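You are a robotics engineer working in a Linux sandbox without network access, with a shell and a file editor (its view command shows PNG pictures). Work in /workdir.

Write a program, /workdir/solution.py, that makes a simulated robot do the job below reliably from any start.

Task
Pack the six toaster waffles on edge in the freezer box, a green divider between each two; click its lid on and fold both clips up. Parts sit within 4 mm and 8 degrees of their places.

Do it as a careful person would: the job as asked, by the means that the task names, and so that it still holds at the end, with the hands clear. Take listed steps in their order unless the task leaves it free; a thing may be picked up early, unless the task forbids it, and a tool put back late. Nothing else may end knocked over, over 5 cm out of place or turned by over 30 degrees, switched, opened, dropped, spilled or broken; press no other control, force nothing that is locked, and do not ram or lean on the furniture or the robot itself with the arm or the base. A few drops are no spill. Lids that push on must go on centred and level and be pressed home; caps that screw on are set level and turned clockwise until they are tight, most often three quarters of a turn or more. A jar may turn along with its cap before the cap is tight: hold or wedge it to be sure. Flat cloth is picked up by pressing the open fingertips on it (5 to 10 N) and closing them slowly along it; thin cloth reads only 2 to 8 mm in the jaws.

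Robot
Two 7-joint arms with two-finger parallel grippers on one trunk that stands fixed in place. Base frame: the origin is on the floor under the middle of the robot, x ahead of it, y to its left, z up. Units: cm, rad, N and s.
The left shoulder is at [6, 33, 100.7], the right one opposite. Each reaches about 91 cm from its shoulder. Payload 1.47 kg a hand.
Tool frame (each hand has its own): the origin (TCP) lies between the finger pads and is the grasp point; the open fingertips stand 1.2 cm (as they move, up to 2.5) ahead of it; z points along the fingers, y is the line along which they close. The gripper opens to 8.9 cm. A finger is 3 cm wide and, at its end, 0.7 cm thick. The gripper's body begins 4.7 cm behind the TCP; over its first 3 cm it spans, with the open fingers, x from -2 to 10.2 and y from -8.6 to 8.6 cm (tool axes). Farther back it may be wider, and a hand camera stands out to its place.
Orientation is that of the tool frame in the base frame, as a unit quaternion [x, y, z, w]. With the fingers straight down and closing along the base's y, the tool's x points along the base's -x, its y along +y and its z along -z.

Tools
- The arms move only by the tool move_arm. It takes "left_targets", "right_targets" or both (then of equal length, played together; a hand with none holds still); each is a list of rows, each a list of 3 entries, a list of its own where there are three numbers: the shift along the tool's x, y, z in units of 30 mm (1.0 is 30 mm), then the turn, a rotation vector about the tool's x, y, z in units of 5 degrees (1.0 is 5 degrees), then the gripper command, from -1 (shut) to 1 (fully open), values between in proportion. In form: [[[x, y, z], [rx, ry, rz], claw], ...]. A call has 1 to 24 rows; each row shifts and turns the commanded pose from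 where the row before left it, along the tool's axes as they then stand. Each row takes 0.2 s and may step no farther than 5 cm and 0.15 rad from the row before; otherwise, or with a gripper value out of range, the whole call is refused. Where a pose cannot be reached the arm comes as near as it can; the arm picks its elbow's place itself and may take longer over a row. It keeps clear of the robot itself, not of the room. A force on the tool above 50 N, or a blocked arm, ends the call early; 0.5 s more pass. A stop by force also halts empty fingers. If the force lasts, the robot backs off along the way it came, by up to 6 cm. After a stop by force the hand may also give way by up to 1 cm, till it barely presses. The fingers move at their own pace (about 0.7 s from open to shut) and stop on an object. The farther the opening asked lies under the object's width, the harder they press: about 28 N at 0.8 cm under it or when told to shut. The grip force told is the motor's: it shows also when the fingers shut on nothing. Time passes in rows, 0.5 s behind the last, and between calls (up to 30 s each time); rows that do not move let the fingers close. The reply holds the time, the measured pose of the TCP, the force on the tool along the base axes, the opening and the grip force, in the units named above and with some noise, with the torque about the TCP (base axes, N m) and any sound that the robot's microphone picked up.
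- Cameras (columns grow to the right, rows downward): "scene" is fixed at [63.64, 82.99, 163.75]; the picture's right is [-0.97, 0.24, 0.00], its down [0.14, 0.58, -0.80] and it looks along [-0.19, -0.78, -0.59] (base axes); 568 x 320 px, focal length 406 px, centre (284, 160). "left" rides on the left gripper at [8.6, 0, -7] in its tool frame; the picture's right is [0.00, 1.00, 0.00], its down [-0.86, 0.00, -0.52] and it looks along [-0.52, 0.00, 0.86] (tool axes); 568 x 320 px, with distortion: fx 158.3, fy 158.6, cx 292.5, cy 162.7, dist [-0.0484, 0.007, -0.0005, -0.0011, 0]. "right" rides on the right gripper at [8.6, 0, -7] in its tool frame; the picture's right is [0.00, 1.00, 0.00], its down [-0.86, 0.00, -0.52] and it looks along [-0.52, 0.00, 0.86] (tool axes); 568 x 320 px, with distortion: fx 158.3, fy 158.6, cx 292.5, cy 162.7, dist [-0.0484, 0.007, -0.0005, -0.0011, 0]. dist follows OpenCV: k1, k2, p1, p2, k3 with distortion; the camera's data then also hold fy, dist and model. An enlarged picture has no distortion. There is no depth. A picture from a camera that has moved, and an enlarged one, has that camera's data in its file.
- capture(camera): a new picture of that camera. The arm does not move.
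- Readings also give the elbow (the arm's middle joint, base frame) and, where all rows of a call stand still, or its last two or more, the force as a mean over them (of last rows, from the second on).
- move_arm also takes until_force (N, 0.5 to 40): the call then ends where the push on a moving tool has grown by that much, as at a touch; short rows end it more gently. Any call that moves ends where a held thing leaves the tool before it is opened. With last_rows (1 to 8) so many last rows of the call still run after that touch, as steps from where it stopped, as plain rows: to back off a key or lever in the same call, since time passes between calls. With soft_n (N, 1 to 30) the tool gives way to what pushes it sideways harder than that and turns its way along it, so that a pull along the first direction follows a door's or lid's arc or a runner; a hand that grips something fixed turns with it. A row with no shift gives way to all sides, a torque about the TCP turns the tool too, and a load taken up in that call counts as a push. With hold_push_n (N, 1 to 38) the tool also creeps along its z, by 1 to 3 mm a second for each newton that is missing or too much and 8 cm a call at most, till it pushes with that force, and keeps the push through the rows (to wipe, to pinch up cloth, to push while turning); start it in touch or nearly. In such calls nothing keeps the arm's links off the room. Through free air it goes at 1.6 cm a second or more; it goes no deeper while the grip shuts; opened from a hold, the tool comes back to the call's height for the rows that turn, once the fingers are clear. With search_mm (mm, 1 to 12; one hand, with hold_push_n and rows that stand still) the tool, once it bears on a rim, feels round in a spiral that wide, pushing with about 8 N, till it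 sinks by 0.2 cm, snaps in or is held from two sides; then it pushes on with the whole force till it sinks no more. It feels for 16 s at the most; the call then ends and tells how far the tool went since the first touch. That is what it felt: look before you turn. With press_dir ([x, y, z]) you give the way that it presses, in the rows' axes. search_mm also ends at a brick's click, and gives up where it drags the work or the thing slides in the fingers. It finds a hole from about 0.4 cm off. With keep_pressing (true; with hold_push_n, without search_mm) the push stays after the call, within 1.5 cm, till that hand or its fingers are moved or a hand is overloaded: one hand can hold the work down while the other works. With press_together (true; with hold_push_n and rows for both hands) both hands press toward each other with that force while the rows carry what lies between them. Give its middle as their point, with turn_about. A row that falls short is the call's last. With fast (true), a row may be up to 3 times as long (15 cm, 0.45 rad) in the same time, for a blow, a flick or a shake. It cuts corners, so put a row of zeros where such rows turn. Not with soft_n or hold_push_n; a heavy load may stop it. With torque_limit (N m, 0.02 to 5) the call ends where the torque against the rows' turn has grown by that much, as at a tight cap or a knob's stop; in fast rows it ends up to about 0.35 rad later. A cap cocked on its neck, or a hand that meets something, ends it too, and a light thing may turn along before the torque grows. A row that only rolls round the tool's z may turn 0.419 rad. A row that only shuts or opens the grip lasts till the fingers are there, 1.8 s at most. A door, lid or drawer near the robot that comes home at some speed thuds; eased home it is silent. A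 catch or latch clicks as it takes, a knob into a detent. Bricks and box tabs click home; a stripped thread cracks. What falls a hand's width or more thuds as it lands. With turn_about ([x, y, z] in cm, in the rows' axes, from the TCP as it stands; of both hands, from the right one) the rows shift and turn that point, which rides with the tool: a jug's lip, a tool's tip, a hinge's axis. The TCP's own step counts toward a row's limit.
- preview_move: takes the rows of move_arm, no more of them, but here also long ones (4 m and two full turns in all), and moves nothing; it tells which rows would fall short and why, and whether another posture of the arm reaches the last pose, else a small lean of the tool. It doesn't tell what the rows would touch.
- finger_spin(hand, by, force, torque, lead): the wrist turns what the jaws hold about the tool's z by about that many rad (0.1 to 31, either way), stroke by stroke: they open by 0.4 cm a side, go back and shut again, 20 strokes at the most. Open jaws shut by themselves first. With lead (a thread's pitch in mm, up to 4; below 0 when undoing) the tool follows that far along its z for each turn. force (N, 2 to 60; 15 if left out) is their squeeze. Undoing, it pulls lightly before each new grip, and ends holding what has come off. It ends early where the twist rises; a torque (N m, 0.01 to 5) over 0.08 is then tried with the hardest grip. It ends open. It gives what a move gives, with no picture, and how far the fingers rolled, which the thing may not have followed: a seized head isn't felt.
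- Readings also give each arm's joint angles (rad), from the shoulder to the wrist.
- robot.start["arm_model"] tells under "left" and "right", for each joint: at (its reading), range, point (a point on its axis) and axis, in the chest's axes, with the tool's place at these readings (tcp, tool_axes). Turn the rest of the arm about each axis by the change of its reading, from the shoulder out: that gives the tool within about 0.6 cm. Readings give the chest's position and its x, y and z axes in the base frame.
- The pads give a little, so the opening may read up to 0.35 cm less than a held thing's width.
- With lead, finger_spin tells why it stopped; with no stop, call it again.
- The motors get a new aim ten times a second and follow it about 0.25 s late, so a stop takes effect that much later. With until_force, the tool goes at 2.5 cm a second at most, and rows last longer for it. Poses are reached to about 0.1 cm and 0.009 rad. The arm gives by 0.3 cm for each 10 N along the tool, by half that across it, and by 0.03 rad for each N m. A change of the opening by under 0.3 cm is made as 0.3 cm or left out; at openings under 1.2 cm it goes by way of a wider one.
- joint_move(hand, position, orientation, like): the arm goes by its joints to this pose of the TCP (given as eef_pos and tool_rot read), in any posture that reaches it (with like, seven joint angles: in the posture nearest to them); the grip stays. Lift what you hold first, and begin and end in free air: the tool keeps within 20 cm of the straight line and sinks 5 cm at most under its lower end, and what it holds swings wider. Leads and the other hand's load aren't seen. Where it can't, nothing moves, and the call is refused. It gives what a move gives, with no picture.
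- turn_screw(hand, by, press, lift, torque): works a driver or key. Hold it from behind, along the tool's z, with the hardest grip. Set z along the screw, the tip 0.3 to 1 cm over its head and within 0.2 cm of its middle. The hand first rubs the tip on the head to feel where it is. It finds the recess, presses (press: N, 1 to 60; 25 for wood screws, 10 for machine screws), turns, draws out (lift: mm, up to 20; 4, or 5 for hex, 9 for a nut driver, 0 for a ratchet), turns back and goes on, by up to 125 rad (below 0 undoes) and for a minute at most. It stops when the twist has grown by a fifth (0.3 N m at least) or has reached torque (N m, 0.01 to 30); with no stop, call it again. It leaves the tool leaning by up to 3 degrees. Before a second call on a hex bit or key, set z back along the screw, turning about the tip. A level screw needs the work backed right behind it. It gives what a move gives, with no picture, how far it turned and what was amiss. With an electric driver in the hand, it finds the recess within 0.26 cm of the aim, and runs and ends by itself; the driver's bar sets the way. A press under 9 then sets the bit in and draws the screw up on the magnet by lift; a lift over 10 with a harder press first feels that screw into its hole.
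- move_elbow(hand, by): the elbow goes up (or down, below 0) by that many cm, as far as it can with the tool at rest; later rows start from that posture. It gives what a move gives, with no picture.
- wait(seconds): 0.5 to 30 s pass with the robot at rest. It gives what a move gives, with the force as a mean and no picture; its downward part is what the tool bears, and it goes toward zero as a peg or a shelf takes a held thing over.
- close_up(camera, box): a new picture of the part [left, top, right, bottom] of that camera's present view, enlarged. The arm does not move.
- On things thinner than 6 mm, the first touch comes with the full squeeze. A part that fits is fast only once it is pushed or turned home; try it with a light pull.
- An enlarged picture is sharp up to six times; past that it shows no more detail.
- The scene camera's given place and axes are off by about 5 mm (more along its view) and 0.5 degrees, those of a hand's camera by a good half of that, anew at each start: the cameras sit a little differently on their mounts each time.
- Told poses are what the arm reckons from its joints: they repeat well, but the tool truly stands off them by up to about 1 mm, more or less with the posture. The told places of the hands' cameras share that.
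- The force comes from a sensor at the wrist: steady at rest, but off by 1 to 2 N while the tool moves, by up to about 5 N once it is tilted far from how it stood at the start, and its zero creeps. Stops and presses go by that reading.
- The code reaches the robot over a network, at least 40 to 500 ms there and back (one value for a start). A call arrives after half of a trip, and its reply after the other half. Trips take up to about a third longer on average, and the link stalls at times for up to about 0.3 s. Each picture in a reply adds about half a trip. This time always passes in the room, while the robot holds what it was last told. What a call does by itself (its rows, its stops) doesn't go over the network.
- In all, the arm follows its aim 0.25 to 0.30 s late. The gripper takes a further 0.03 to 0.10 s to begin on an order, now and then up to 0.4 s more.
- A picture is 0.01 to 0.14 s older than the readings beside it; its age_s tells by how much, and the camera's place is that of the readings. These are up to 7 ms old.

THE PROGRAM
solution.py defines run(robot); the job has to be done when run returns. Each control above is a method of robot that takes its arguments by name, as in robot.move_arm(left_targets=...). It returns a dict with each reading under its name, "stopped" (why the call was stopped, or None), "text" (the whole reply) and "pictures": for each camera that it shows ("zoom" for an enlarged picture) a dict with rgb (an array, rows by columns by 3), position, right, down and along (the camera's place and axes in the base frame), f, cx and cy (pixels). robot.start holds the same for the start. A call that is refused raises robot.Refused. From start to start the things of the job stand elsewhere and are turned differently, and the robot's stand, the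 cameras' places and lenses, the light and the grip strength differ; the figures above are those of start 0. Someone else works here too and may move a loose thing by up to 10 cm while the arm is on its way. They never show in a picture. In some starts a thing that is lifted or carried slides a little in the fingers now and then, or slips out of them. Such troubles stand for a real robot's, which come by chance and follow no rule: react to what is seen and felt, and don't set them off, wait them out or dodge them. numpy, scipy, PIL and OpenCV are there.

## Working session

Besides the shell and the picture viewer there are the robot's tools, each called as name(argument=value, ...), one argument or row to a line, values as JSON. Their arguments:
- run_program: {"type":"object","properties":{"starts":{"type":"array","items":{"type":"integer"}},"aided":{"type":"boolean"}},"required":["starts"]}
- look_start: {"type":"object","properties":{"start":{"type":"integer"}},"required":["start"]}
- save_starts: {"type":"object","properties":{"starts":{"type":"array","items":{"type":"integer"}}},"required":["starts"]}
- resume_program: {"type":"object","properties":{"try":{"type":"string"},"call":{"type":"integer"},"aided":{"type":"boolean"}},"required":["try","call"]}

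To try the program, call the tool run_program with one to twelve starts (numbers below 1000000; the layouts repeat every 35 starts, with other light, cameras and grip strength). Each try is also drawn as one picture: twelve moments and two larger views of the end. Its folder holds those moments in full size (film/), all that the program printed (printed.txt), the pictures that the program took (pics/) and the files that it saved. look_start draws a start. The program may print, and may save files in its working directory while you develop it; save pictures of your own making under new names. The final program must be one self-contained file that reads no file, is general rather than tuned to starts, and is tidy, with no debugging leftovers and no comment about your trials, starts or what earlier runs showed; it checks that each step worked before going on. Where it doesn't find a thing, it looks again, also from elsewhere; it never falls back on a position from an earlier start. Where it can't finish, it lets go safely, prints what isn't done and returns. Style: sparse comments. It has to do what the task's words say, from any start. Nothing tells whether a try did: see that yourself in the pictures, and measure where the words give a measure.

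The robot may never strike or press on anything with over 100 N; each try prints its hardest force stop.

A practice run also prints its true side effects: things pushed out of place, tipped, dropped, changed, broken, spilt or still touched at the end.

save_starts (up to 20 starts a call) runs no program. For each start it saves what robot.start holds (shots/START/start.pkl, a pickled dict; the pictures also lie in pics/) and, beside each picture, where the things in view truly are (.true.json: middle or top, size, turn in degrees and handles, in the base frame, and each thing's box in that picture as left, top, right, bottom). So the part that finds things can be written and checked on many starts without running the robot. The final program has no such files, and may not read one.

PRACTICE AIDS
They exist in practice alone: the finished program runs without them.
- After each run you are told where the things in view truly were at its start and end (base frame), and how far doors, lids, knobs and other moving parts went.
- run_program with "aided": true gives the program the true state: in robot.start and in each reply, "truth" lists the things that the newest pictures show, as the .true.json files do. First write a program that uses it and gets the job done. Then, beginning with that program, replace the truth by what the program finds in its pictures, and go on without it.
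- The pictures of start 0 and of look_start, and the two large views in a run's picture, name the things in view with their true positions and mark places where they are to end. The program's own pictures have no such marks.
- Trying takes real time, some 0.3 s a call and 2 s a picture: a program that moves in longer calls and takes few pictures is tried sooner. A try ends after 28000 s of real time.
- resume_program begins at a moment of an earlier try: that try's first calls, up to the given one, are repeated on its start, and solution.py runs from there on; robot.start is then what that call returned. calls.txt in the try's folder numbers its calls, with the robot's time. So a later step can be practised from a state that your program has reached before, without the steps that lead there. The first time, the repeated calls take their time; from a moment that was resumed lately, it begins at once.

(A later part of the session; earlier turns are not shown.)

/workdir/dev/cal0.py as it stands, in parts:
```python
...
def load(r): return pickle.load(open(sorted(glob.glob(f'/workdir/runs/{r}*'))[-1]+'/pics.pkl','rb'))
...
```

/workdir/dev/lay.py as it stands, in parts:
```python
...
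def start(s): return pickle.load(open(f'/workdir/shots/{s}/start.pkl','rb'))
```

```bash
cd /workdir && sed -n 1,125p runs/010_start12/log.txt | cut -c1-200
```

```text
1 t5.3 move_ l n23 p[32.97, 45.05, 120.67] F[0.3, 0.2, 0.2] o8.89/0.0 q[-0.0, -0.5, -0.2, 1.8, -0.1, 1.8, -0.3]  
2 t8.7 move_ r n12 p[48.6, -7.92, 108.86] F[-0.1, -0.3, 0.3] o8.89/0.1 q[1.0, 0.0, -0.7, 1.7, 0.5, 1.4, -1.6]  
3 capture {'camera': 'right'} pic 0
# calib
4 t12.8 move_ r n13 p[51.13, -3.58, 108.61] F[0.1, -0.1, 0.0] o8.89/0.0 q[1.1, 0.3, -0.7, 1.4, 0.2, 1.5, -0.1]  
5 capture {'camera': 'right'} pic 1
# calib
6 t15.9 move_ r n7 p[40.44, -10.51, 109.5] F[-0.7, 0.4, -0.4] o8.89/0.0 q[0.9, -0.8, -0.4, 2.7, -0.7, 0.4, 0.5]  
7 capture {'camera': 'right'} pic 2
# calib
8 t20.0 move_ r n13 p[46.26, -4.15, 108.96] F[0.0, 0.2, 0.7] o8.89/0.0 q[0.6, 0.0, 0.2, 1.7, -0.4, 1.4, 1.6]  
9 capture {'camera': 'right'} pic 3
# calib
10 t24.3 move_ r n13 p[32.92, -45.01, 120.68] F[-0.2, 0.0, 0.8] o8.89/0.1 q[0.7, -0.7, -0.6, 1.8, -0.4, 2.0, 0.1]  
11 t27.8 move_ l n12 p[46.15, 4.1, 108.9] F[0.2, -0.5, -0.2] o8.89/0.0 q[-0.1, 0.0, 1.0, 1.7, -0.5, 1.4, 1.6]  
12 capture {'camera': 'left'} pic 4
# calib
13 t31.9 move_ l n13 p[51.11, 3.49, 108.58] F[0.4, 0.3, 0.2] o8.89/0.0 q[-0.1, 0.3, 0.9, 1.4, -0.2, 1.5, 0.2]  
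14 capture {'camera': 'left'} pic 5
# calib
15 t35.0 move_ l n7 p[40.41, 10.5, 109.46] F[-0.4, -0.7, 0.3] o8.89/0.0 q[0.1, -0.9, 0.5, 2.7, 0.8, 0.5, -0.6]  
16 capture {'camera': 'left'} pic 6
# calib
17 t39.1 move_ l n13 p[48.52, 7.68, 108.92] F[-0.3, 0.8, -0.4] o8.89/0.1 q[0.3, 0.0, 0.0, 1.7, 0.4, 1.4, -1.6]  
18 capture {'camera': 'left'} pic 7
# calib
# item divider 6.2 left 35.0
19 t43.3 move_ l n11 p[62.04, 4.59, 102.9] F[-0.3, 0.3, 0.3] o1.77/0.0 q[0.3, 0.2, 0.1, 1.9, 0.5, 0.7, -1.0]  
20 close_up {'camera': 'left', 'box': [237, 131, 347, 262]} pic 8
# pick divider
21 t46.7 move_ l n2 p[61.97, 4.59, 98.4] F[-0.4, 0.0, -0.1] o1.77/0.1 q[0.3, 0.2, 0.1, 1.9, 0.6, 0.6, -1.0]  
22 t48.4 move_ l n2 p[62.07, 4.6, 98.4] F[-0.4, 0.0, 0.0] o0.29/25.0 q[0.3, 0.2, 0.1, 1.9, 0.6, 0.6, -1.0]  
23 t51.1 move_ l n9 p[72.03, -9.59, 105.15] F[-0.6, 0.4, -0.1] o0.29/24.2 q[0.5, 0.8, 0.1, 0.9, 0.3, 1.0, -0.6]  
24 close_up {'camera': 'left', 'box': [258, 111, 434, 275]} pic 9
# place divider
25 t52.9 move_ l n1 p[72.03, -9.58, 104.87] F[-0.5, 0.0, -0.3] o0.29/24.6 q[0.5, 0.8, 0.1, 0.9, 0.3, 0.9, -0.6]  
26 t56.5 move_ l n7 p[72.03, -9.62, 98.27] F[-0.2, 0.1, -0.2] o0.29/24.6 q[0.5, 0.8, 0.1, 1.1, 0.3, 0.8, -0.7]  
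27 t58.1 move_ l n2 p[72.04, -9.61, 98.31] F[-0.3, 0.2, 0.0] o1.48/0.1 q[0.5, 0.8, 0.1, 1.1, 0.3, 0.8, -0.7]  
28 t59.3 move_ l n1 p[71.95, -9.57, 101.52] F[0.2, -0.2, -1.5] o1.48/0.0 q[0.5, 0.8, 0.1, 1.0, 0.3, 0.9, -0.7]  
29 t64.8 move_ l n19 p[33.07, 44.96, 120.74] F[0.3, 0.1, -0.1] o1.48/0.0 q[0.1, -0.5, -0.3, 1.8, -0.2, 1.9, -0.2]  
# item divider 3.1 right 35.0
30 t69.6 move_ r n17 p[58.97, 2.71, 102.97] F[0.1, 0.2, 0.9] o1.77/0.0 q[0.8, 0.7, -0.1, 0.9, -0.6, 1.6, 1.8]  
31 close_up {'camera': 'right', 'box': [237, 130, 346, 261]} pic 10
# pick divider
32 t72.9 move_ r n2 p[59.03, 2.64, 98.35] F[0.2, 0.5, 0.4] o1.77/0.1 q[0.8, 0.7, -0.1, 1.1, -0.6, 1.5, 1.9]  
33 t74.4 move_ r n2 p[59.03, 2.64, 98.36] F[0.0, 0.2, 0.3] o0.29/25.4 q[0.8, 0.7, -0.1, 1.1, -0.6, 1.5, 1.9]  
34 t77.3 move_ r n9 p[69.31, -11.29, 105.09] F[0.2, 0.2, 0.1] o0.29/24.7 q[0.6, 0.7, -0.1, 0.9, -0.5, 1.5, 1.6]  
35 close_up {'camera': 'right', 'box': [228, 111, 407, 275]} pic 11
# place divider
36 t79.0 move_ r n1 p[69.31, -11.25, 104.83] F[0.3, 0.6, 0.5] o0.29/24.9 q[0.6, 0.7, -0.1, 0.9, -0.5, 1.5, 1.6]  
37 t82.6 move_ r n7 p[69.29, -11.18, 98.19] F[0.3, 0.3, 0.3] o0.29/24.4 q[0.6, 0.7, -0.1, 1.1, -0.6, 1.3, 1.7]  
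38 t84.1 move_ r n2 p[69.29, -11.18, 98.23] F[0.1, 0.3, 0.6] o1.48/0.1 q[0.6, 0.7, -0.1, 1.1, -0.6, 1.3, 1.7]  
39 t85.3 move_ r n1 p[69.26, -11.25, 101.75] F[0.4, 0.0, 0.7] o1.48/0.0 q[0.6, 0.7, -0.1, 1.0, -0.5, 1.4, 1.6]  
# item divider 0.0 right 14.999999999999998
40 t88.1 move_ r n9 p[56.27, 0.25, 103.29] F[0.3, 0.1, 0.3] o1.79/0.0 q[0.7, 0.5, 0.0, 1.2, -0.3, 1.5, 1.7]  
41 close_up {'camera': 'right', 'box': [231, 116, 353, 238]} pic 12
# pick divider
42 t91.3 move_ r n2 p[56.25, 0.23, 98.74] F[0.0, -0.1, 0.2] o1.79/0.0 q[0.7, 0.5, 0.0, 1.4, -0.3, 1.3, 1.7]  
43 t93.1 move_ r n2 p[56.24, 0.24, 98.78] F[0.1, 0.2, 0.4] o0.29/25.0 q[0.7, 0.5, 0.0, 1.4, -0.3, 1.3, 1.7]  
44 t95.8 move_ r n9 p[66.88, -13.26, 105.53] F[-0.1, -0.3, 0.3] o0.29/25.0 q[0.4, 0.6, -0.1, 1.0, -0.2, 1.5, 1.4]  
45 close_up {'camera': 'right', 'box': [189, 83, 394, 239]} pic 13
# place divider
46 t97.5 move_ r n1 p[66.89, -13.2, 105.36] F[-0.2, 0.1, 0.2] o0.29/24.7 q[0.4, 0.6, -0.1, 1.0, -0.2, 1.5, 1.4]  
47 t101.1 move_ r n7 p[66.86, -13.25, 98.61] F[0.2, -0.3, -0.2] o0.29/24.9 q[0.4, 0.6, -0.1, 1.2, -0.2, 1.3, 1.5]  
48 t102.6 move_ r n2 p[66.86, -13.24, 98.64] F[0.1, 0.0, 0.0] o1.48/0.0 q[0.4, 0.6, -0.1, 1.2, -0.2, 1.3, 1.5]  
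49 t104.0 move_ r n1 p[66.89, -13.26, 102.26] F[0.1, -0.1, 0.7] o1.48/0.0 q[0.4, 0.6, -0.1, 1.1, -0.2, 1.4, 1.5]  
# item divider -3.1 right 14.999999999999998
50 t106.7 move_ r n9 p[53.27, -1.63, 103.27] F[0.2, 0.1, 0.2] o1.79/0.0 q[0.7, 0.3, 0.0, 1.4, -0.3, 1.4, 1.7]  
51 close_up {'camera': 'right', 'box': [230, 116, 353, 238]} pic 14
# pick divider
52 t110.1 move_ r n2 p[53.19, -1.67, 98.69] F[0.3, -0.1, 0.5] o1.79/0.1 q[0.7, 0.3, 0.0, 1.6, -0.3, 1.3, 1.8]  
53 t111.6 move_ r n2 p[53.19, -1.67, 98.73] F[0.3, -0.1, 0.5] o0.29/24.9 q[0.7, 0.3, 0.0, 1.6, -0.3, 1.3, 1.8]  
54 t114.3 move_ r n9 p[64.22, -14.93, 105.55] F[0.2, 0.0, 0.3] o0.29/24.5 q[0.5, 0.4, -0.1, 1.2, -0.2, 1.4, 1.4]  
55 close_up {'camera': 'right', 'box': [159, 84, 362, 240]} pic 15
# place divider
56 t116.0 move_ r n1 p[64.22, -14.89, 105.24] F[0.2, 0.1, 0.0] o0.29/24.9 q[0.5, 0.4, -0.1, 1.3, -0.2, 1.4, 1.4]  
57 t119.7 move_ r n7 p[64.22, -14.8, 98.6] F[0.1, 0.0, 0.2] o0.29/24.5 q[0.5, 0.4, -0.1, 1.4, -0.2, 1.2, 1.5]  
58 t121.2 move_ r n2 p[64.22, -14.81, 98.57] F[0.2, -0.2, 0.5] o1.48/0.1 q[0.5, 0.4, -0.1, 1.4, -0.2, 1.2, 1.5]  
59 t122.4 move_ r n1 p[64.18, -14.71, 102.15] F[-0.2, 0.5, 0.6] o1.48/0.1 q[0.5, 0.4, -0.1, 1.3, -0.2, 1.3, 1.5]  
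# item divider -6.2 right 14.999999999999998
60 t125.2 move_ r n9 p[50.15, -3.64, 103.32] F[0.3, -0.3, 0.5] o1.79/0.1 q[0.7, 0.2, 0.0, 1.6, -0.3, 1.4, 1.8]  
61 close_up {'camera': 'right', 'box': [230, 116, 352, 237]} pic 16
# pick divider
62 t128.5 move_ r n2 p[50.19, -3.66, 98.8] F[0.3, -0.1, 0.5] o1.79/0.1 q[0.7, 0.2, 0.0, 1.7, -0.3, 1.2, 1.8]  
63 t130.0 move_ r n2 p[50.18, -3.65, 98.82] F[0.1, -0.1, 0.4] o0.29/24.9 q[0.7, 0.2, 0.0, 1.7, -0.3, 1.2, 1.8]  
64 t132.8 move_ r n9 p[61.62, -16.44, 105.63] F[0.0, 0.0, 0.4] o0.29/25.2 q[0.5, 0.3, -0.1, 1.4, -0.2, 1.4, 1.5]  
65 close_up {'camera': 'right', 'box': [132, 83, 332, 239]} pic 17
# place divider
66 t134.5 move_ r n1 p[61.62, -16.44, 105.26] F[0.1, -0.2, 0.1] o0.29/25.1 q[0.5, 0.3, -0.1, 1.4, -0.2, 1.4, 1.4]  
67 t138.1 move_ r n7 p[61.61, -16.4, 98.68] F[0.2, 0.1, 0.2] o0.29/25.2 q[0.5, 0.3, -0.1, 1.6, -0.2, 1.2, 1.5]  
68 t139.6 move_ r n2 p[61.6, -16.45, 98.71] F[-0.1, -0.3, -0.2] o1.48/0.1 q[0.5, 0.3, -0.1, 1.6, -0.2, 1.2, 1.5]  
69 t140.9 move_ r n1 p[61.62, -16.38, 102.24] F[0.6, 0.1, 0.6] o1.48/0.1 q[0.5, 0.3, -0.1, 1.5, -0.2, 1.3, 1.5]  
70 t144.6 move_ r n13 p[32.96, -44.94, 120.77] F[0.0, -0.3, 0.0] o1.48/0.1 q[0.4, -0.6, -0.5, 1.8, -0.3, 1.9, -0.1]  
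# item toaster waffle 7.75 left 45.0
71 t149.4 move_ l n14 p[52.44, 15.38, 106.64] F[-0.1, 0.1, 0.0] o2.68/0.2 q[0.8, -0.4, -0.5, 2.4, 0.5, 0.5, -1.0]  
72 close_up {'camera': 'left', 'box': [237, 142, 346, 266]} pic 18
# pick toaster waffle
73 t152.7 move_ l n2 p[52.44, 15.38, 102.17] F[0.0, -0.1, 0.0] o2.68/0.1 q[0.9, -0.4, -0.6, 2.5, 0.6, 0.4, -1.1]  
74 t154.2 move_ l n2 p[52.45, 15.39, 102.22] F[0.0, -0.4, 0.5] o1.51/3.3 q[0.9, -0.4, -0.6, 2.5, 0.6, 0.4, -1.1]  
75 t157.7 move_ l n12 p[73.1, -8.61, 109.7] F[-0.1, 0.0, -0.4] o1.51/2.6 q[0.7, 0.7, -0.4, 1.0, 0.8, 0.9, -0.9]  
76 close_up {'camera': 'left', 'box': [273, 138, 423, 272]} pic 19
# place toaster waffle
77 t159.6 move_ l n1 p[73.13, -8.61, 109.76] F[-0.3, 0.0, -0.6] o1.51/2.9 q[0.7, 0.7, -0.4, 1.0, 0.8, 0.9, -0.9]  
78 t163.6 move_ l n8 p[73.15, -8.61, 102.0] F[-0.2, -0.1, -0.3] o1.51/2.5 q[0.7, 0.7, -0.3, 1.2, 0.9, 0.7, -1.1]  
79 t165.2 move_ l n2 p[73.15, -8.62, 101.98] F[-0.2, -0.1, 0.0] o2.08/0.0 q[0.7, 0.7, -0.3, 1.2, 0.9, 0.7, -1.1]  
80 t167.1 move_ l n1 p[73.15, -8.71, 105.36] F[-0.3, 0.0, 0.1] o2.08/0.1 q[0.7, 0.7, -0.4, 1.1, 0.9, 0.8, -1.0]  
# item toaster waffle 4.65 left 45.0
81 t170.9 move_ l n10 p[49.77, 12.93, 106.66] F[-0.3, 0.0, 0.0] o2.68/0.0 q[0.7, -0.4, -0.4, 2.5, 0.5, 0.4, -0.9]  
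82 close_up {'camera': 'left', 'box': [238, 143, 347, 268]} pic 20
# pick toaster waffle
83 t174.2 move_ l n2 p[49.76, 12.91, 102.11] F[-0.1, 0.0, 0.5] o2.68/0.0 q[0.8, -0.4, -0.4, 2.5, 0.6, 0.3, -1.0]  
84 t176.3 move_ l n2 p[49.78, 12.92, 102.16] F[-0.2, -0.2, 0.2] o1.43/0.1 q[0.8, -0.4, -0.4, 2.5, 0.6, 0.3, -1.0]  STOP in row 2 (left hand): the held thing left the tool; the commanded pose is now th
85 t179.7 move_ l n12 p[70.61, -10.3, 109.82] F[-0.4, 0.0, 0.0] o1.43/1.8 q[0.7, 0.6, -0.3, 1.1, 0.7, 0.8, -0.9]  
86 close_up {'camera': 'left', 'box': [251, 139, 402, 273]} pic 21
# place toaster waffle
87 t181.4 move_ l n1 p[70.64, -10.27, 109.74] F[0.0, 0.0, -0.4] o1.43/1.7 q[0.7, 0.6, -0.3, 1.1, 0.7, 0.8, -0.8]  
88 t185.5 move_ l n8 p[70.62, -10.28, 101.87] F[-0.3, 0.3, -0.5] o1.43/1.6 q[0.7, 0.7, -0.2, 1.3, 0.8, 0.7, -1.0]  
89 t187.0 move_ l n2 p[70.6, -10.3, 101.92] F[-0.5, 0.0, 0.0] o2.13/0.0 q[0.7, 0.7, -0.2, 1.3, 0.8, 0.7, -1.0]  
90 t189.0 move_ l n1 p[70.59, -10.26, 105.2] F[-0.1, 0.1, -0.2] o2.13/0.1 q[0.7, 0.6, -0.3, 1.2, 0.8, 0.7, -0.9]  
91 t194.7 move_ l n19 p[33.07, 45.12, 120.63] F[0.3, 0.3, -0.1] o2.13/0.1 q[0.4, -0.6, -0.5, 1.8, -0.3, 1.9, -0.1]  
# item toaster waffle 1.55 right 45.0
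92 t199.2 move_ r n17 p[47.07, 10.49, 106.55] F[-0.1, 0.1, 0.6] o2.68/0.2 q[0.8, 0.7, 0.6, 1.0, -1.1, 1.9, 2.0]  
93 close_up {'camera': 'right', 'box': [238, 144, 348, 269]} pic 22
# pick toaster waffle
94 t202.5 move_ r n2 p[47.03, 10.47, 102.09] F[0.4, 0.1, 0.9] o2.68/0.0 q[0.8, 0.7, 0.6, 1.1, -1.0, 1.8, 2.1]  
```

```bash
cd /workdir && sed -n 125,160p runs/010_start12/log.txt | cut -c1-230; grep -n "STOP" runs/010_start3/log.txt runs/010_start32/log.txt | cut -c1-250; ls runs/010_start12 runs/010_start12/pics | head -30; cat dev/mont.py; python3 - <<'E'
import pickle
L=pickle.load(open('runs/010_start12/log.pkl','rb'))
for e in L:
    if e.get('n') in (84,105): print(e)
E
```

```text
94 t202.5 move_ r n2 p[47.03, 10.47, 102.09] F[0.4, 0.1, 0.9] o2.68/0.0 q[0.8, 0.7, 0.6, 1.1, -1.0, 1.8, 2.1]  
95 t204.1 move_ r n2 p[47.02, 10.48, 102.14] F[0.5, 0.2, 0.9] o1.51/2.8 q[0.8, 0.7, 0.6, 1.1, -1.0, 1.8, 2.1]  
96 t207.6 move_ r n12 p[68.1, -12.03, 109.71] F[0.3, 0.1, 0.1] o1.51/3.3 q[0.4, 0.7, 0.5, 0.9, -1.1, 1.7, 1.7]  
97 close_up {'camera': 'right', 'box': [227, 140, 381, 275]} pic 23
# place toaster waffle
98 t209.3 move_ r n1 p[68.08, -12.01, 109.75] F[0.3, 0.0, 0.6] o1.51/3.2 q[0.4, 0.7, 0.5, 0.9, -1.1, 1.7, 1.7]  
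99 t213.4 move_ r n8 p[68.02, -11.97, 101.88] F[0.5, 0.1, 0.3] o1.51/2.9 q[0.3, 0.7, 0.5, 1.2, -1.1, 1.6, 1.9]  
100 t214.9 move_ r n2 p[68.02, -11.99, 101.93] F[0.5, 0.2, 0.7] o2.08/0.1 q[0.3, 0.7, 0.5, 1.2, -1.0, 1.6, 1.9]  
101 t216.8 move_ r n1 p[68.01, -11.98, 105.33] F[0.4, 0.2, 0.6] o2.08/0.0 q[0.3, 0.7, 0.4, 1.1, -1.0, 1.6, 1.8]  
# item toaster waffle -1.55 right 25.0
102 t220.5 move_ r n10 p[44.39, 7.7, 106.81] F[0.4, 0.0, 0.6] o2.68/0.1 q[0.5, 0.4, 0.7, 1.3, -0.7, 1.7, 2.0]  
103 close_up {'camera': 'right', 'box': [239, 125, 345, 243]} pic 24
# pick toaster waffle
104 t223.8 move_ r n2 p[44.36, 7.69, 102.34] F[0.1, 0.2, 0.2] o2.68/0.0 q[0.5, 0.4, 0.7, 1.4, -0.7, 1.6, 2.1]  
105 t226.2 move_ r n2 p[44.37, 7.66, 102.32] F[0.4, -0.2, 0.6] o1.4/0.2 q[0.5, 0.4, 0.7, 1.4, -0.7, 1.6, 2.1]  STOP in row 2 (right hand): the held thing left the tool; the commanded pose is now the measured one
106 t229.6 move_ r n12 p[65.44, -13.89, 109.87] F[0.3, -0.1, 0.3] o1.4/0.1 q[0.2, 0.6, 0.5, 1.0, -0.7, 1.7, 1.6]  
107 close_up {'camera': 'right', 'box': [206, 107, 354, 235]} pic 25
# place toaster waffle
108 t231.7 move_ r n2 p[65.38, -13.84, 115.97] F[0.8, -0.3, 0.3] o1.4/0.1 q[0.4, 0.8, 0.4, 0.4, -0.8, 2.0, 1.4]  
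109 t235.0 move_ r n6 p[65.4, -13.91, 109.94] F[0.4, 0.1, 0.8] o1.4/0.0 q[0.2, 0.6, 0.6, 1.0, -0.7, 1.7, 1.6]  
110 t236.5 move_ r n2 p[65.41, -13.91, 109.93] F[0.1, -0.2, 0.6] o2.08/0.1 q[0.2, 0.6, 0.6, 1.0, -0.7, 1.7, 1.6]  
111 t237.8 move_ r n1 p[65.44, -13.93, 113.54] F[-0.1, -0.1, 0.7] o2.08/0.1 q[0.2, 0.6, 0.5, 0.8, -0.8, 1.8, 1.5]  
# item toaster waffle -4.65 right 14.999999999999998
112 t241.1 move_ r n10 p[41.72, 5.16, 106.61] F[-0.1, -0.5, 0.5] o2.68/0.1 q[0.3, 0.3, 0.8, 1.5, -0.4, 1.5, 1.9]  
113 close_up {'camera': 'right', 'box': [233, 116, 350, 234]} pic 26
# pick toaster waffle
114 t244.4 move_ r n2 p[41.81, 5.13, 102.26] F[0.2, 0.2, 0.3] o2.68/0.0 q[0.2, 0.3, 0.8, 1.6, -0.4, 1.4, 2.0]  
115 t245.9 move_ r n2 p[41.79, 5.14, 102.31] F[0.3, 0.0, 1.3] o1.51/3.1 q[0.2, 0.3, 0.8, 1.6, -0.4, 1.4, 2.0]  
116 t249.2 move_ r n12 p[62.96, -15.62, 109.72] F[0.0, 0.0, 0.1] o1.51/3.7 q[0.0, 0.5, 0.6, 1.1, -0.5, 1.6, 1.6]  
117 close_up {'camera': 'right', 'box': [173, 90, 335, 220]} pic 27
# place toaster waffle
118 t250.9 move_ r n1 p[63.0, -15.6, 109.65] F[0.0, -0.3, 0.1] o1.51/3.4 q[0.0, 0.5, 0.6, 1.1, -0.5, 1.6, 1.6]  
119 t254.9 move_ r n8 p[62.98, -15.6, 101.89] F[0.4, -0.2, -0.1] o1.51/3.3 q[-0.0, 0.4, 0.6, 1.4, -0.5, 1.4, 1.6]  
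120 t256.5 move_ r n2 p[62.97, -15.6, 101.9] F[0.3, -0.3, 0.2] o2.08/0.0 q[-0.0, 0.4, 0.6, 1.4, -0.5, 1.4, 1.6]  
121 t257.8 move_ r n1 p[62.91, -15.57, 105.4] F[0.5, -0.1, 0.3] o2.08/0.1 q[-0.0, 0.4, 0.6, 1.3, -0.5, 1.5, 1.6]  
# item toaster waffle -7.75 right 14.999999999999998
runs/010_start3/log.txt:161:122 t188.8 move_ r n6 p[65.51, -12.64, 104.97] F[2.5, 1.1, 1.4] o7.22/26.8 q[1.3, 0.4, -0.9, 1.7, -0.6, 0.9, 1.5]  STOP in row 6 (right hand): the force on the tool changed by as much as was asked; the commanded pose now l
runs/010_start32/log.txt:171:129 t235.1 move_ l n6 p[64.91, 25.66, 104.88] F[-0.6, 0.1, 0.6] o7.21/28.1 q[0.8, 0.0, -0.6, 2.0, -0.0, 0.6, 0.1]  STOP in row 6 (left hand): the force on the tool changed by as much as was asked; the commanded pose now l
runs/010_start12:
calls.txt
film
film.png
log.pkl
log.txt
pics
printed.txt
solution.py

runs/010_start12/pics:
000_left.json
000_left.png
000_right.json
000_right.png
000_scene.json
000_scene.png
004_right.json
004_right.png
007_right.json
007_right.png
009_right.json
009_right.png
012_right.json
012_right.png
016_left.json
016_left.png
018_left.json
018_left.png
021_left.json
import sys,cv2,numpy as np
out=sys.argv[1]; cols=int(sys.argv[2]); sc=float(sys.argv[3]); fs=sys.argv[4:]
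ims=[]
for f in fs:
    im=cv2.imread(f); im=cv2.resize(im,None,fx=sc,fy=sc,interpolation=cv2.INTER_CUBIC if sc>1 else cv2.INTER_AREA)
    cv2.putText(im,'/'.join(f.replace('pics/','').split('/')[-2:]),(3,14),0,0.45,(0,255,255),1); ims.append(im)
H=max(i.shape[0] for i in ims);W=max(i.shape[1] for i in ims)
ims=[np.pad(i,((0,H-i.shape[0]),(0,W-i.shape[1]),(0,0))) for i in ims]
while len(ims)%cols: ims.append(ims[0]*0)
cv2.imwrite(out,np.vstack([np.hstack(ims[i:i+cols]) for i in range(0,len(ims),cols)]))
{'call': 'move_arm', 'n': 84, 'pic': None, 'kw': {}, 'rep': {'stopped': 'stopped in row 2 (left hand): the held thing left the tool; the commanded pose is now the measured one', 'time_s': 176.3, 'left_eef_pos': [49.78, 12.92, 102.16], 'left_tool_rot': [0.842, -0.382, 0.348, 0.157], 'left_force': [-0.2, -0.2, 0.2], 'left_mean force': [-0.08, -0.2, 0.19], 'left_torque': [0.02, -0.03, 0.07], 'left_opening': 1.43, 'left_grip_force': 0.1, 'left_joint angles': [0.84, -0.403, -0.436, 2.543, 0.583, 0.302, -0.981], 'left_elbow': [2.9, 39.8, 129.5], 'right_eef_pos': [33.03, -44.95, 120.78], 'right_tool_rot': [1.0, -0.003, -0.001, 0.002], 'right_force': [0.1, -0.4, -0.1], 'right_mean force': [0.15, -0.26, 0.07], 'right_torque': [0.05, 0.02, -0.01], 'right_opening': 1.48, 'right_grip_force': 0.1, 'right_joint angles': [0.431, -0.599, -0.476, 1.78, -0.279, 1.895, -0.056], 'right_elbow': [-4.49, -40.5, 127.51], "left joints allow a turn about the tool's z of": [3.316, -4.363], 'chest position': [-0.0, 0.01, 100.7], 'chest axes': [[1.0, 0.0, 0.0], [0.0, 1.0, 0.0], [0.0, 0.0, 1.0]], 'stopped in row 2 (left hand)': 'the held thing left the tool; the commanded pose is now the measured one', 'truth': [{'name': 'freezer box', 'centre': [67.1, -13.6, 94.3], 'size': [11.0, 19.2, 6.6], 'yaw': -59.0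, 'tilt': 0, 'foot_top_z': [91.0, 97.6]}, {'name': 'divider', 'centre': [61.8, -16.8, 95.1], 'size': [10.2, 0.3, 7.4], 'yaw': -59.0, 'tilt': 0, 'foot_top_z': [91.4, 98.8]}, {'name': 'divider', 'centre': [64.5, -15.2, 95.1], 'size': [10.2, 0.3, 7.4], 'yaw': -59.0, 'tilt': 0, 'foot_top_z': [91.4, 98.8]}, {'name': 'divider', 'centre': [67.0, -13.6, 95.1], 'size': [10.2, 0.3, 7.4], 'yaw': -59.0, 'tilt': 0, 'foot_top_z': [91.4, 98.8]}, {'name': 'divider', 'centre': [69.7, -12.0, 95.1], 'size': [10.2, 0.3, 7.4], 'yaw': -59.0, 'tilt': 0, 'foot_top_z': [91.4, 98.8]}, {'name': 'divider', 'centre': [72.4, -10.4, 95.1], 'size': [10.2, 0.3, 7.4], 'yaw': -59.0, 'tilt': 0, 'foot_top_z': [91.4, 98.8]}, {'name': 'toaster waffle', 'centre': [39.3, 2.3, 96.7], 'size': [9.9, 9.9, 1.7], 'yaw': -49.0, 'tilt': 90, 'foot_top_z': [91.8, 101.7]}, {'name': 'toaster waffle', 'centre': [42.0, 4.8, 96.7], 'size': [9.9, 9.9, 1.7], 'yaw': -49.0, 'tilt': 90, 'foot_top_z': [91.8, 101.7]}, {'name': 'toaster waffle', 'centre': [44.8, 7.2, 96.7], 'size': [9.9, 9.9, 1.7], 'yaw': -49.0, 'tilt': 90, 'foot_top_z': [91.8, 101.7]}, {'name': 'toaster waffle', 'centre': [47.6, 9.7, 96.7], 'size': [9.9, 9.9, 1.7], 'yaw': -49.0, 'tilt': 90, 'foot_top_z': [91.8, 101.7]}, {'name': 'toaster waffle', 'centre': [50.5, 12.1, 96.7], 'size': [9.9, 9.9, 1.7], 'yaw': -49.0, 'tilt': 90, 'foot_top_z': [91.8, 101.7]}, {'name': 'toaster waffle', 'centre': [73.7, -9.6, 96.3], 'size': [9.9, 9.9, 1.7], 'yaw': -59.0, 'tilt': 90, 'foot_top_z': [91.4, 101.3]}, {'name': 'freezer box lid', 'centre': [84.7, -30.9, 94.5], 'size': [11.6, 19.8, 7.1], 'yaw': -112.0, 'tilt': 0, 'foot_top_z': [91.0, 98.1]}, {'name': 'toast rack', 'centre': [46.2, 8.4, 93.2], 'size': [8.4, 21.8, 4.5], 'yaw': -49.0, 'tilt': 0, 'foot_top_z': [91.0, 95.5]}, {'name':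 'divider holder', 'centre': [56.4, -0.1, 92.4], 'size': [8.0, 16.4, 2.8], 'yaw': -57.0, 'tilt': 0, 'foot_top_z': [91.0, 93.8]}, {'name': 'batter bowl', 'centre': [63.4, 23.6, 95.5], 'size': [17.6, 17.2, 9.1], 'yaw': -135.0, 'tilt': 0, 'foot_top_z': [91.0, 100.1]}]}}
{'call': 'move_arm', 'n': 105, 'pic': None, 'kw': {}, 'rep': {'stopped': 'stopped in row 2 (right hand): the held thing left the tool; the commanded pose is now the measured one', 'time_s': 226.2, 'left_eef_pos': [33.1, 45.09, 120.63], 'left_tool_rot': [1.0, -0.002, 0.001, 0.002], 'left_force': [0.2, 0.5, -0.1], 'left_mean force': [0.2, 0.38, -0.17], 'left_torque': [-0.08, 0.02, 0.0], 'left_opening': 2.13, 'left_grip_force': 0.1, 'left_joint angles': [0.38, -0.585, -0.461, 1.785, -0.257, 1.88, -0.094], 'left_elbow': [-4.49, 39.69, 127.73], 'right_eef_pos': [44.37, 7.66, 102.32], 'right_tool_rot': [0.889, -0.404, 0.196, 0.088], 'right_force': [0.4, -0.2, 0.6], 'right_mean force': [0.29, -0.12, 0.44], 'right_torque': [0.06, 0.07, 0.0], 'right_opening': 1.4, 'right_grip_force': 0.2, 'right_joint angles': [0.459, 0.44, 0.703, 1.428, -0.672, 1.574, 2.059], 'right_elbow': [18.91, -22.8, 125.49], "right joints allow a turn about the tool's z of": [1.047, -5.236], 'chest position': [-0.0, 0.01, 100.7], 'chest axes': [[1.0, 0.0, 0.0], [0.0, 1.0, 0.0], [0.0, 0.0, 1.0]], 'stopped in row 2 (right hand)': 'the held thing left the tool; the commanded pose is now the measured one', 'truth': [{'name': 'freezer box', 'centre': [67.1, -13.6, 94.3], 'size': [11.0, 19.2, 6.6], 'yaw': -59.0, 'tilt': 0, 'foot_top_z': [91.0, 97.6]}, {'name': 'divider', 'centre': [61.8, -16.8, 95.1], 'size': [10.2, 0.3, 7.4], 'yaw': -59.0, 'tilt': 0, 'foot_top_z': [91.4, 98.8]}, {'name': 'divider', 'centre': [64.5, -15.2, 95.1], 'size': [10.2, 0.3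, 7.4], 'yaw': -59.0, 'tilt': 0, 'foot_top_z': [91.4, 98.8]}, {'name': 'divider', 'centre': [67.1, -13.6, 95.1], 'size': [10.2, 0.3, 7.4], 'yaw': -59.0, 'tilt': 0, 'foot_top_z': [91.4, 98.8]}, {'name': 'divider', 'centre': [69.7, -12.0, 95.1], 'size': [10.2, 0.3, 7.4], 'yaw': -59.0, 'tilt': 0, 'foot_top_z': [91.4, 98.8]}, {'name': 'divider', 'centre': [72.4, -10.4, 95.1], 'size': [10.2, 0.3, 7.4], 'yaw': -59.0, 'tilt': 0, 'foot_top_z': [91.4, 98.8]}, {'name': 'toaster waffle', 'centre': [39.3, 2.3, 96.8], 'size': [9.9, 9.9, 1.7], 'yaw': -49.0, 'tilt': 90, 'foot_top_z': [91.9, 101.8]}, {'name': 'toaster waffle', 'centre': [42.0, 4.8, 96.8], 'size': [9.9, 9.9, 1.7], 'yaw': -49.0, 'tilt': 90, 'foot_top_z': [91.9, 101.8]}, {'name': 'toaster waffle', 'centre': [44.8, 7.2, 96.7], 'size': [9.9, 9.9, 1.7], 'yaw': -49.0, 'tilt': 90, 'foot_top_z': [91.8, 101.7]}, {'name': 'toaster waffle', 'centre': [68.5, -12.8, 96.3], 'size': [9.9, 9.9, 1.7], 'yaw': -60.0, 'tilt': 90, 'foot_top_z': [91.4, 101.3]}, {'name': 'toaster waffle', 'centre': [71.1, -11.2, 96.3], 'size': [9.9, 9.9, 1.7], 'yaw': -59.0, 'tilt': 90, 'foot_top_z': [91.4, 101.3]}, {'name': 'toaster waffle', 'centre': [73.6, -9.7, 96.3], 'size': [9.9, 9.9, 1.7], 'yaw': -59.0, 'tilt': 90, 'foot_top_z': [91.4, 101.3]}, {'name': 'freezer box lid', 'centre': [84.7, -30.9, 94.5], 'size': [11.6, 19.8, 7.1], 'yaw': -112.0, 'tilt': 0, 'foot_top_z': [91.0, 98.1]}, {'name': 'toast rack', 'centre': [46.2, 8.4, 93.2], 'size': [8.4, 21.8, 4.5], 'yaw': -49.0, 'tilt': 0, 'foot_top_z': [91.0, 95.5]}, {'name': 'divider holder', 'centre': [56.4, -0.1, 92.4], 'size': [8.0, 16.4, 2.8], 'yaw': -57.0, 'tilt': 0, 'foot_top_z': [91.0, 93.8]}, {'name': 'left box clip', 'centre': [63.1, -6.9, 95.9], 'moves': 'turns', 'axis': [-0.86, -0.51, 0.0], 'pivot':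 [63.9, -8.2, 95.8], 'now': 90.0, 'shut_open': [0.0, 90.0]}]}}
```

```bash
cd /workdir && cat > dev/pk.py <<'E'
import sys,glob,subprocess
# usage: pk.py RUN out cols scale k1 k2 ... (picture indices as in log.txt)
run,out,cols,sc=sys.argv[1:5]
fs=[f for f in sorted(glob.glob(f'runs/{run}/pics/*.png'),key=lambda f:(int(f.split('/')[-1].split('_')[0]),f)) if not f.split('/')[-1].startswith('000_')]
subprocess.run(['python3','dev/mont.py',out,cols,sc]+[fs[int(k)] for k in sys.argv[5:]])
E
python3 dev/pk.py 010_start12 v/a.png 3 0.8 20 21 22 24 25 26; python3 -c "
import cv2;print(cv2.imread('v/a.png').shape)"
```

```text
(510, 1362, 3)
```

View /workdir/v/a.png

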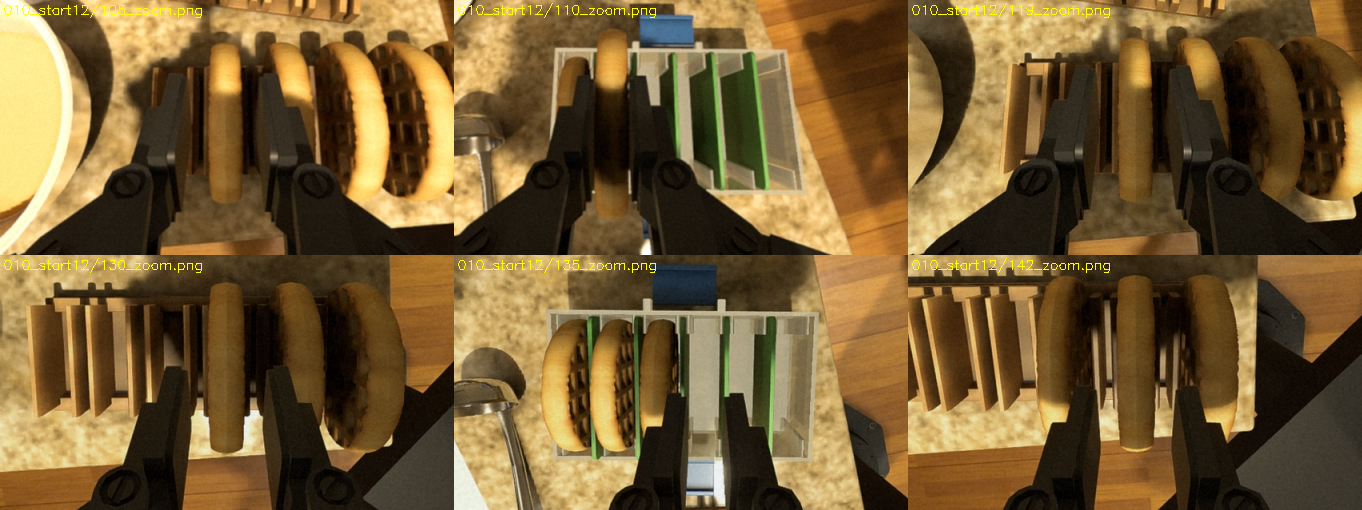

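```bash
cd /workdir && cp solution.py dev/sol_aided1.py && cat > dev/exp_grip.py <<'E'

def run(robot):
    def g(*ws):
        rep = robot.move_arm(right_targets=[[[0,0,0],[0,0,0],2*w/8.9-1] for w in ws])
        dt = rep['time_s']-T[0]; T[0] = rep['time_s']
        return f"{rep['right_opening']}/{rep['right_grip_force']}@{dt:.1f}{'S' if rep['stopped'] else ''}"
    T = [robot.start['time_s']]
    for name, seq in (('staged', [(1.8,), (1.45,)]), ('staged1.4', [(1.75,), (1.4,)]), ('onecall', [(1.75, 1.4)]), ('single', [(1.4,)]), ('double', [(1.4, 1.4)])):
        out = []
        for k in range(14):
            out.append([g(*s) for s in seq][-1]); g(2.7)
        print(name, ' '.join(out))
E
cp dev/exp_grip.py solution.py
```

```text
(no output)
```

resume_program(
  try="010_start12",
  call=94,
)

```text
start 12: the program ran to its end; ended at 437 s after 168 calls; force stops 0; side effects: freeze waffle broken; picture: runs/011_start12/film.png
truly, at the start (base frame, cm): freezer box middle [67.1, -13.6, 94.3], turned -59.0 degrees; divider middle [50.4, -4.0, 95.3], turned -57.0 degrees; divider middle [53.5, -2.0, 95.3], turned -57.0 degrees; divider middle [56.5, -0.1, 95.3], turned -57.0 degrees; divider middle [59.5, 1.9, 95.3], turned -57.0 degrees; divider middle [62.5, 3.8, 95.3], turned -57.0 degrees; toaster waffle middle [39.3, 2.3, 96.7], turned -49.0 degrees; toaster waffle middle [42.0, 4.8, 96.7], turned -49.0 degrees; toaster waffle middle [44.8, 7.2, 96.7], turned -49.0 degrees; toaster waffle middle [47.6, 9.7, 96.7], turned -49.0 degrees; toaster waffle middle [50.4, 12.1, 96.7], turned -49.0 degrees; toaster waffle middle [53.2, 14.5, 96.7], turned -49.0 degrees; freezer box lid middle [84.7, -30.9, 94.5], turned -112.0 degrees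; toast rack middle [46.2, 8.4, 93.2], turned -49.0 degrees; divider holder middle [56.5, -0.1, 92.4], turned -57.0 degrees; batter bowl middle [63.4, 23.6, 95.5], turned -135.0 degrees
truly, at the end (base frame, cm): freezer box middle [67.1, -13.6, 94.3], turned -59.0 degrees; divider middle [61.8, -16.8, 95.1], turned -59.0 degrees; divider middle [64.5, -15.2, 95.1], turned -59.0 degrees; divider middle [67.1, -13.6, 95.1], turned -59.0 degrees; divider middle [69.7, -12.0, 95.1], turned -59.0 degrees; divider middle [72.4, -10.4, 95.1], turned -59.0 degrees; toaster waffle middle [39.3, 2.3, 96.8], turned -49.0 degrees; toaster waffle middle [42.1, 4.8, 96.8], turned -49.0 degrees; toaster waffle middle [44.8, 7.2, 96.8], turned -49.0 degrees; toaster waffle middle [47.7, 9.7, 96.7], turned -49.0 degrees; toaster waffle middle [71.1, -11.2, 96.3], turned -59.0 degrees; toaster waffle middle [73.6, -9.7, 96.3], turned -59.0 degrees; freezer box lid middle [84.7, -30.9, 94.5], turned -112.0 degrees; toast rack middle [46.2, 8.4, 93.2], turned -49.0 degrees; divider holder middle [56.4, -0.1, 92.4], turned -57.0 degrees; batter bowl middle [63.4, 23.6, 95.5], turned -135.0 degrees
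truly, parts that move: left box clip turns from 0 (shut) to 90 (open) degrees: 90 at the start, 90 to 90 on the way, 90 at the end; right box clip turns from 0 (shut) to 90 (open) degrees: 90 at the start, 90 to 90 on the way, 90 at the end
staged 1.48/4.3@1.6 1.43/0.8@1.7S 1.48/0.9@1.6 1.51/0.7@1.1 1.48/1.0@1.7 1.51/1.2@1.7 1.43/0.7@1.8 1.48/1.2@1.1 1.51/1.2@1.1 1.43/2.0@1.7 1.48/0.8@1.6 1.51/1.4@1.7 1.43/1.6@1.2 1.51/0.8@1.1
staged1.4 1.43/0.9@1.3 1.61/0.1@1.6 1.4/0.7@1.1 1.4/0.6@1.3 1.4/0.0@1.1 1.4/0.0@1.6 1.4/0.0@1.1 1.43/0.0@1.1 1.43/0.1@1.7 1.43/0.2@1.6 1.43/0.0@1.1 1.43/0.0@1.1 1.43/0.1@1.7 1.43/0.0@1.7
onecall 1.43/0.1@1.6 1.43/0.0@1.5 1.43/0.0@1.6 1.43/0.1@1.5 1.43/0.1@1.5 1.43/0.0@1.5 1.43/0.0@1.6 1.43/0.1@1.5 1.43/0.0@1.5 1.43/0.0@1.6 1.43/0.0@1.6 1.43/0.0@1.5 1.43/0.1@1.5 1.43/0.0@1.6
single 1.43/0.1@1.3 1.43/0.1@1.3 1.43/0.1@1.3 1.43/0.0@1.3 1.43/0.0@1.3 1.43/0.2@1.3 1.43/0.0@1.4 1.43/0.2@1.3 1.4/0.3@1.4 1.4/1.0@1.3 1.4/0.1@1.4 1.4/0.1@1.4 1.4/0.0@1.3 1.4/0.1@1.4
double 1.4/0.1@1.5 1.4/0.1@1.5 1.4/0.0@1.6 1.4/0.1@1.6 1.4/0.0@1.5 1.4/0.0@1.5 1.4/0.0@1.6 1.4/0.0@1.5 1.4/0.0@1.5 1.4/0.0@1.5 1.4/0.1@1.9 1.4/0.0@1.5 1.4/0.0@1.5 1.4/0.0@1.5
```

```bash
cd /workdir && cat > dev/exp_grip.py <<'E'
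import numpy as np
from scipy.spatial.transform import Rotation
def run(robot):
    R = Rotation.from_quat(robot.start['left_tool_rot']).as_matrix()
    def g(*ws):
        rep = robot.move_arm(left_targets=[[[0,0,0],[0,0,0],2*w/8.9-1] for w in ws])
        dt = rep['time_s']-T[0]; T[0] = rep['time_s']
        return f"{rep['left_opening']}/{rep['left_grip_force']}@{dt:.1f}{'S' if rep['stopped'] else ''}"
    def w():
        rep = robot.wait(seconds=3); T[0] = rep['time_s']
        return f"[{rep['left_opening']}/{rep['left_grip_force']}]"
    T = [robot.start['time_s']]
    for ask in (1.65, 1.6, 1.55, 1.5):
        out = []
        for k in range(14):
            out.append(g(ask)+(w() if k%4==0 else '')); g(2.7)
        print(ask, ' '.join(out))
        up = R.T@[0,0,4]/3; side = R.T@np.array([-2.79,-2.43,0])/3
        robot.move_arm(left_targets=[[list(v),[0,0,0],2*2.7/8.9-1] for v in (up,up*0,up*0,side,up*0,up*0,-up/2,-up/2)]); g(2.7)
E
cp dev/exp_grip.py solution.py
```

```text
(no output)
```

resume_program(
  try="010_start12",
  call=73,
)

```text
start 12: the program ran to its end; ended at 383 s after 136 calls; force stops 0; side effects: none; picture: runs/012_start12/film.png
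truly, at the start (base frame, cm): freezer box middle [67.1, -13.6, 94.3], turned -59.0 degrees; divider middle [50.4, -4.0, 95.3], turned -57.0 degrees; divider middle [53.5, -2.0, 95.3], turned -57.0 degrees; divider middle [56.5, -0.1, 95.3], turned -57.0 degrees; divider middle [59.5, 1.9, 95.3], turned -57.0 degrees; divider middle [62.5, 3.8, 95.3], turned -57.0 degrees; toaster waffle middle [39.3, 2.3, 96.7], turned -49.0 degrees; toaster waffle middle [42.0, 4.8, 96.7], turned -49.0 degrees; toaster waffle middle [44.8, 7.2, 96.7], turned -49.0 degrees; toaster waffle middle [47.6, 9.7, 96.7], turned -49.0 degrees; toaster waffle middle [50.4, 12.1, 96.7], turned -49.0 degrees; toaster waffle middle [53.2, 14.5, 96.7], turned -49.0 degrees; freezer box lid middle [84.7, -30.9, 94.5], turned -112.0 degrees; toast rack middle [46.2, 8.4, 93.2], turned -49.0 degrees; divider holder middle [56.5, -0.1, 92.4], turned -57.0 degrees; batter bowl middle [63.4, 23.6, 95.5], turned -135.0 degrees
truly, at the end (base frame, cm): freezer box middle [67.1, -13.6, 94.3], turned -59.0 degrees; divider middle [61.8, -16.8, 95.1], turned -59.0 degrees; divider middle [64.5, -15.2, 95.1], turned -59.0 degrees; divider middle [67.0, -13.6, 95.1], turned -59.0 degrees; divider middle [69.7, -12.0, 95.1], turned -59.0 degrees; divider middle [72.4, -10.4, 95.1], turned -59.0 degrees; toaster waffle middle [39.3, 2.3, 96.8], turned -49.0 degrees; toaster waffle middle [42.1, 4.8, 96.7], turned -49.0 degrees; toaster waffle middle [44.8, 7.2, 96.7], turned -49.0 degrees; toaster waffle middle [47.6, 9.7, 96.7], turned -49.0 degrees; toaster waffle middle [50.4, 12.1, 96.7], turned -49.0 degrees; toaster waffle middle [53.2, 14.5, 96.8], turned -49.0 degrees; freezer box lid middle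 [84.7, -30.9, 94.5], turned -112.0 degrees; toast rack middle [46.2, 8.4, 93.2], turned -49.0 degrees; divider holder middle [56.4, -0.1, 92.4], turned -57.0 degrees; left box clip middle [63.1, -6.9, 95.9], turned to 90.0 degrees (shut 0.0, open 90.0)
truly, parts that move: left box clip turns from 0 (shut) to 90 (open) degrees: 90 at the start, 90 to 90 on the way, 90 at the end; right box clip turns from 0 (shut) to 90 (open) degrees: 90 at the start, 90 to 90 on the way, 90 at the end
1.65 1.64/0.5@1.3[1.64/1.1] 1.69/0.8@1.3 1.72/1.3@1.4 1.64/1.1@1.4 1.69/1.1@1.4[1.69/0.9] 1.72/1.5@1.3 1.64/0.7@1.4 1.69/0.9@1.4 1.72/1.3@1.4[1.72/0.7] 1.64/0.9@1.3 1.69/0.8@1.4 1.72/0.6@1.4 1.64/0.9@1.4[1.64/1.3] 1.69/1.3@1.3
1.6 1.64/0.8@1.3[1.64/0.9] 1.51/2.7@1.6 1.64/1.3@1.3 1.51/3.2@1.6 1.64/1.6@1.4[1.64/1.0] 1.51/3.3@1.5 1.64/0.6@1.3 1.51/2.6@1.5 1.64/0.9@1.4[1.64/0.6] 1.51/3.0@1.5 1.64/0.8@1.3 1.51/2.6@1.6 1.64/1.3@1.3[1.64/1.4] 1.61/0.1@1.9S
1.55 1.56/1.7@1.4[1.56/1.5] 1.48/0.0@1.8S 1.56/0.2@1.3 1.56/0.0@1.4 1.56/0.2@1.4[1.56/0.1] 1.56/0.1@1.4 1.56/0.1@1.3 1.56/0.0@1.4 1.56/0.1@1.3[1.56/0.1] 1.56/0.1@1.4 1.56/0.1@1.5 1.56/0.1@1.4 1.56/0.0@1.3[1.56/0.0] 1.56/0.2@1.4
1.5 1.56/2.3@1.3[1.56/2.2] 1.48/3.9@1.4 1.56/2.4@1.3 1.56/2.6@1.3 1.51/3.3@1.5[1.51/3.5] 1.56/1.8@1.3 1.56/1.9@1.3 1.51/2.9@1.5 1.56/1.7@1.4[1.56/1.5] 1.56/2.3@1.4 1.33/23.6@1.4 1.51/0.1@1.3 1.51/0.1@1.3[1.51/0.1] 1.51/0.0@1.3
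```

```bash
cd /workdir && cat > dev/exp_grip.py <<'E'
import numpy as np
def run(robot):
    def g(*ws, **k):
        rep = robot.move_arm(right_targets=[[[0,0,0],[0,0,0],2*w/8.9-1] for w in ws], **k)
        return f"{rep['right_opening']:.2f}"
    for n in (1, 2):
        for d in (0.12, 0.2, 0.32, 0.4, 0.55, 0.7, 0.9, 1.1, 1.3, 1.6):
            g(4.0); g(1.56); out = []
            for k in range(7):
                out.append(g(*[1.56+d]*n)+'>'+g(*[1.56]*n))
            print(n, d, ' '.join(out))
E
cp dev/exp_grip.py solution.py
```

```text
(no output)
```

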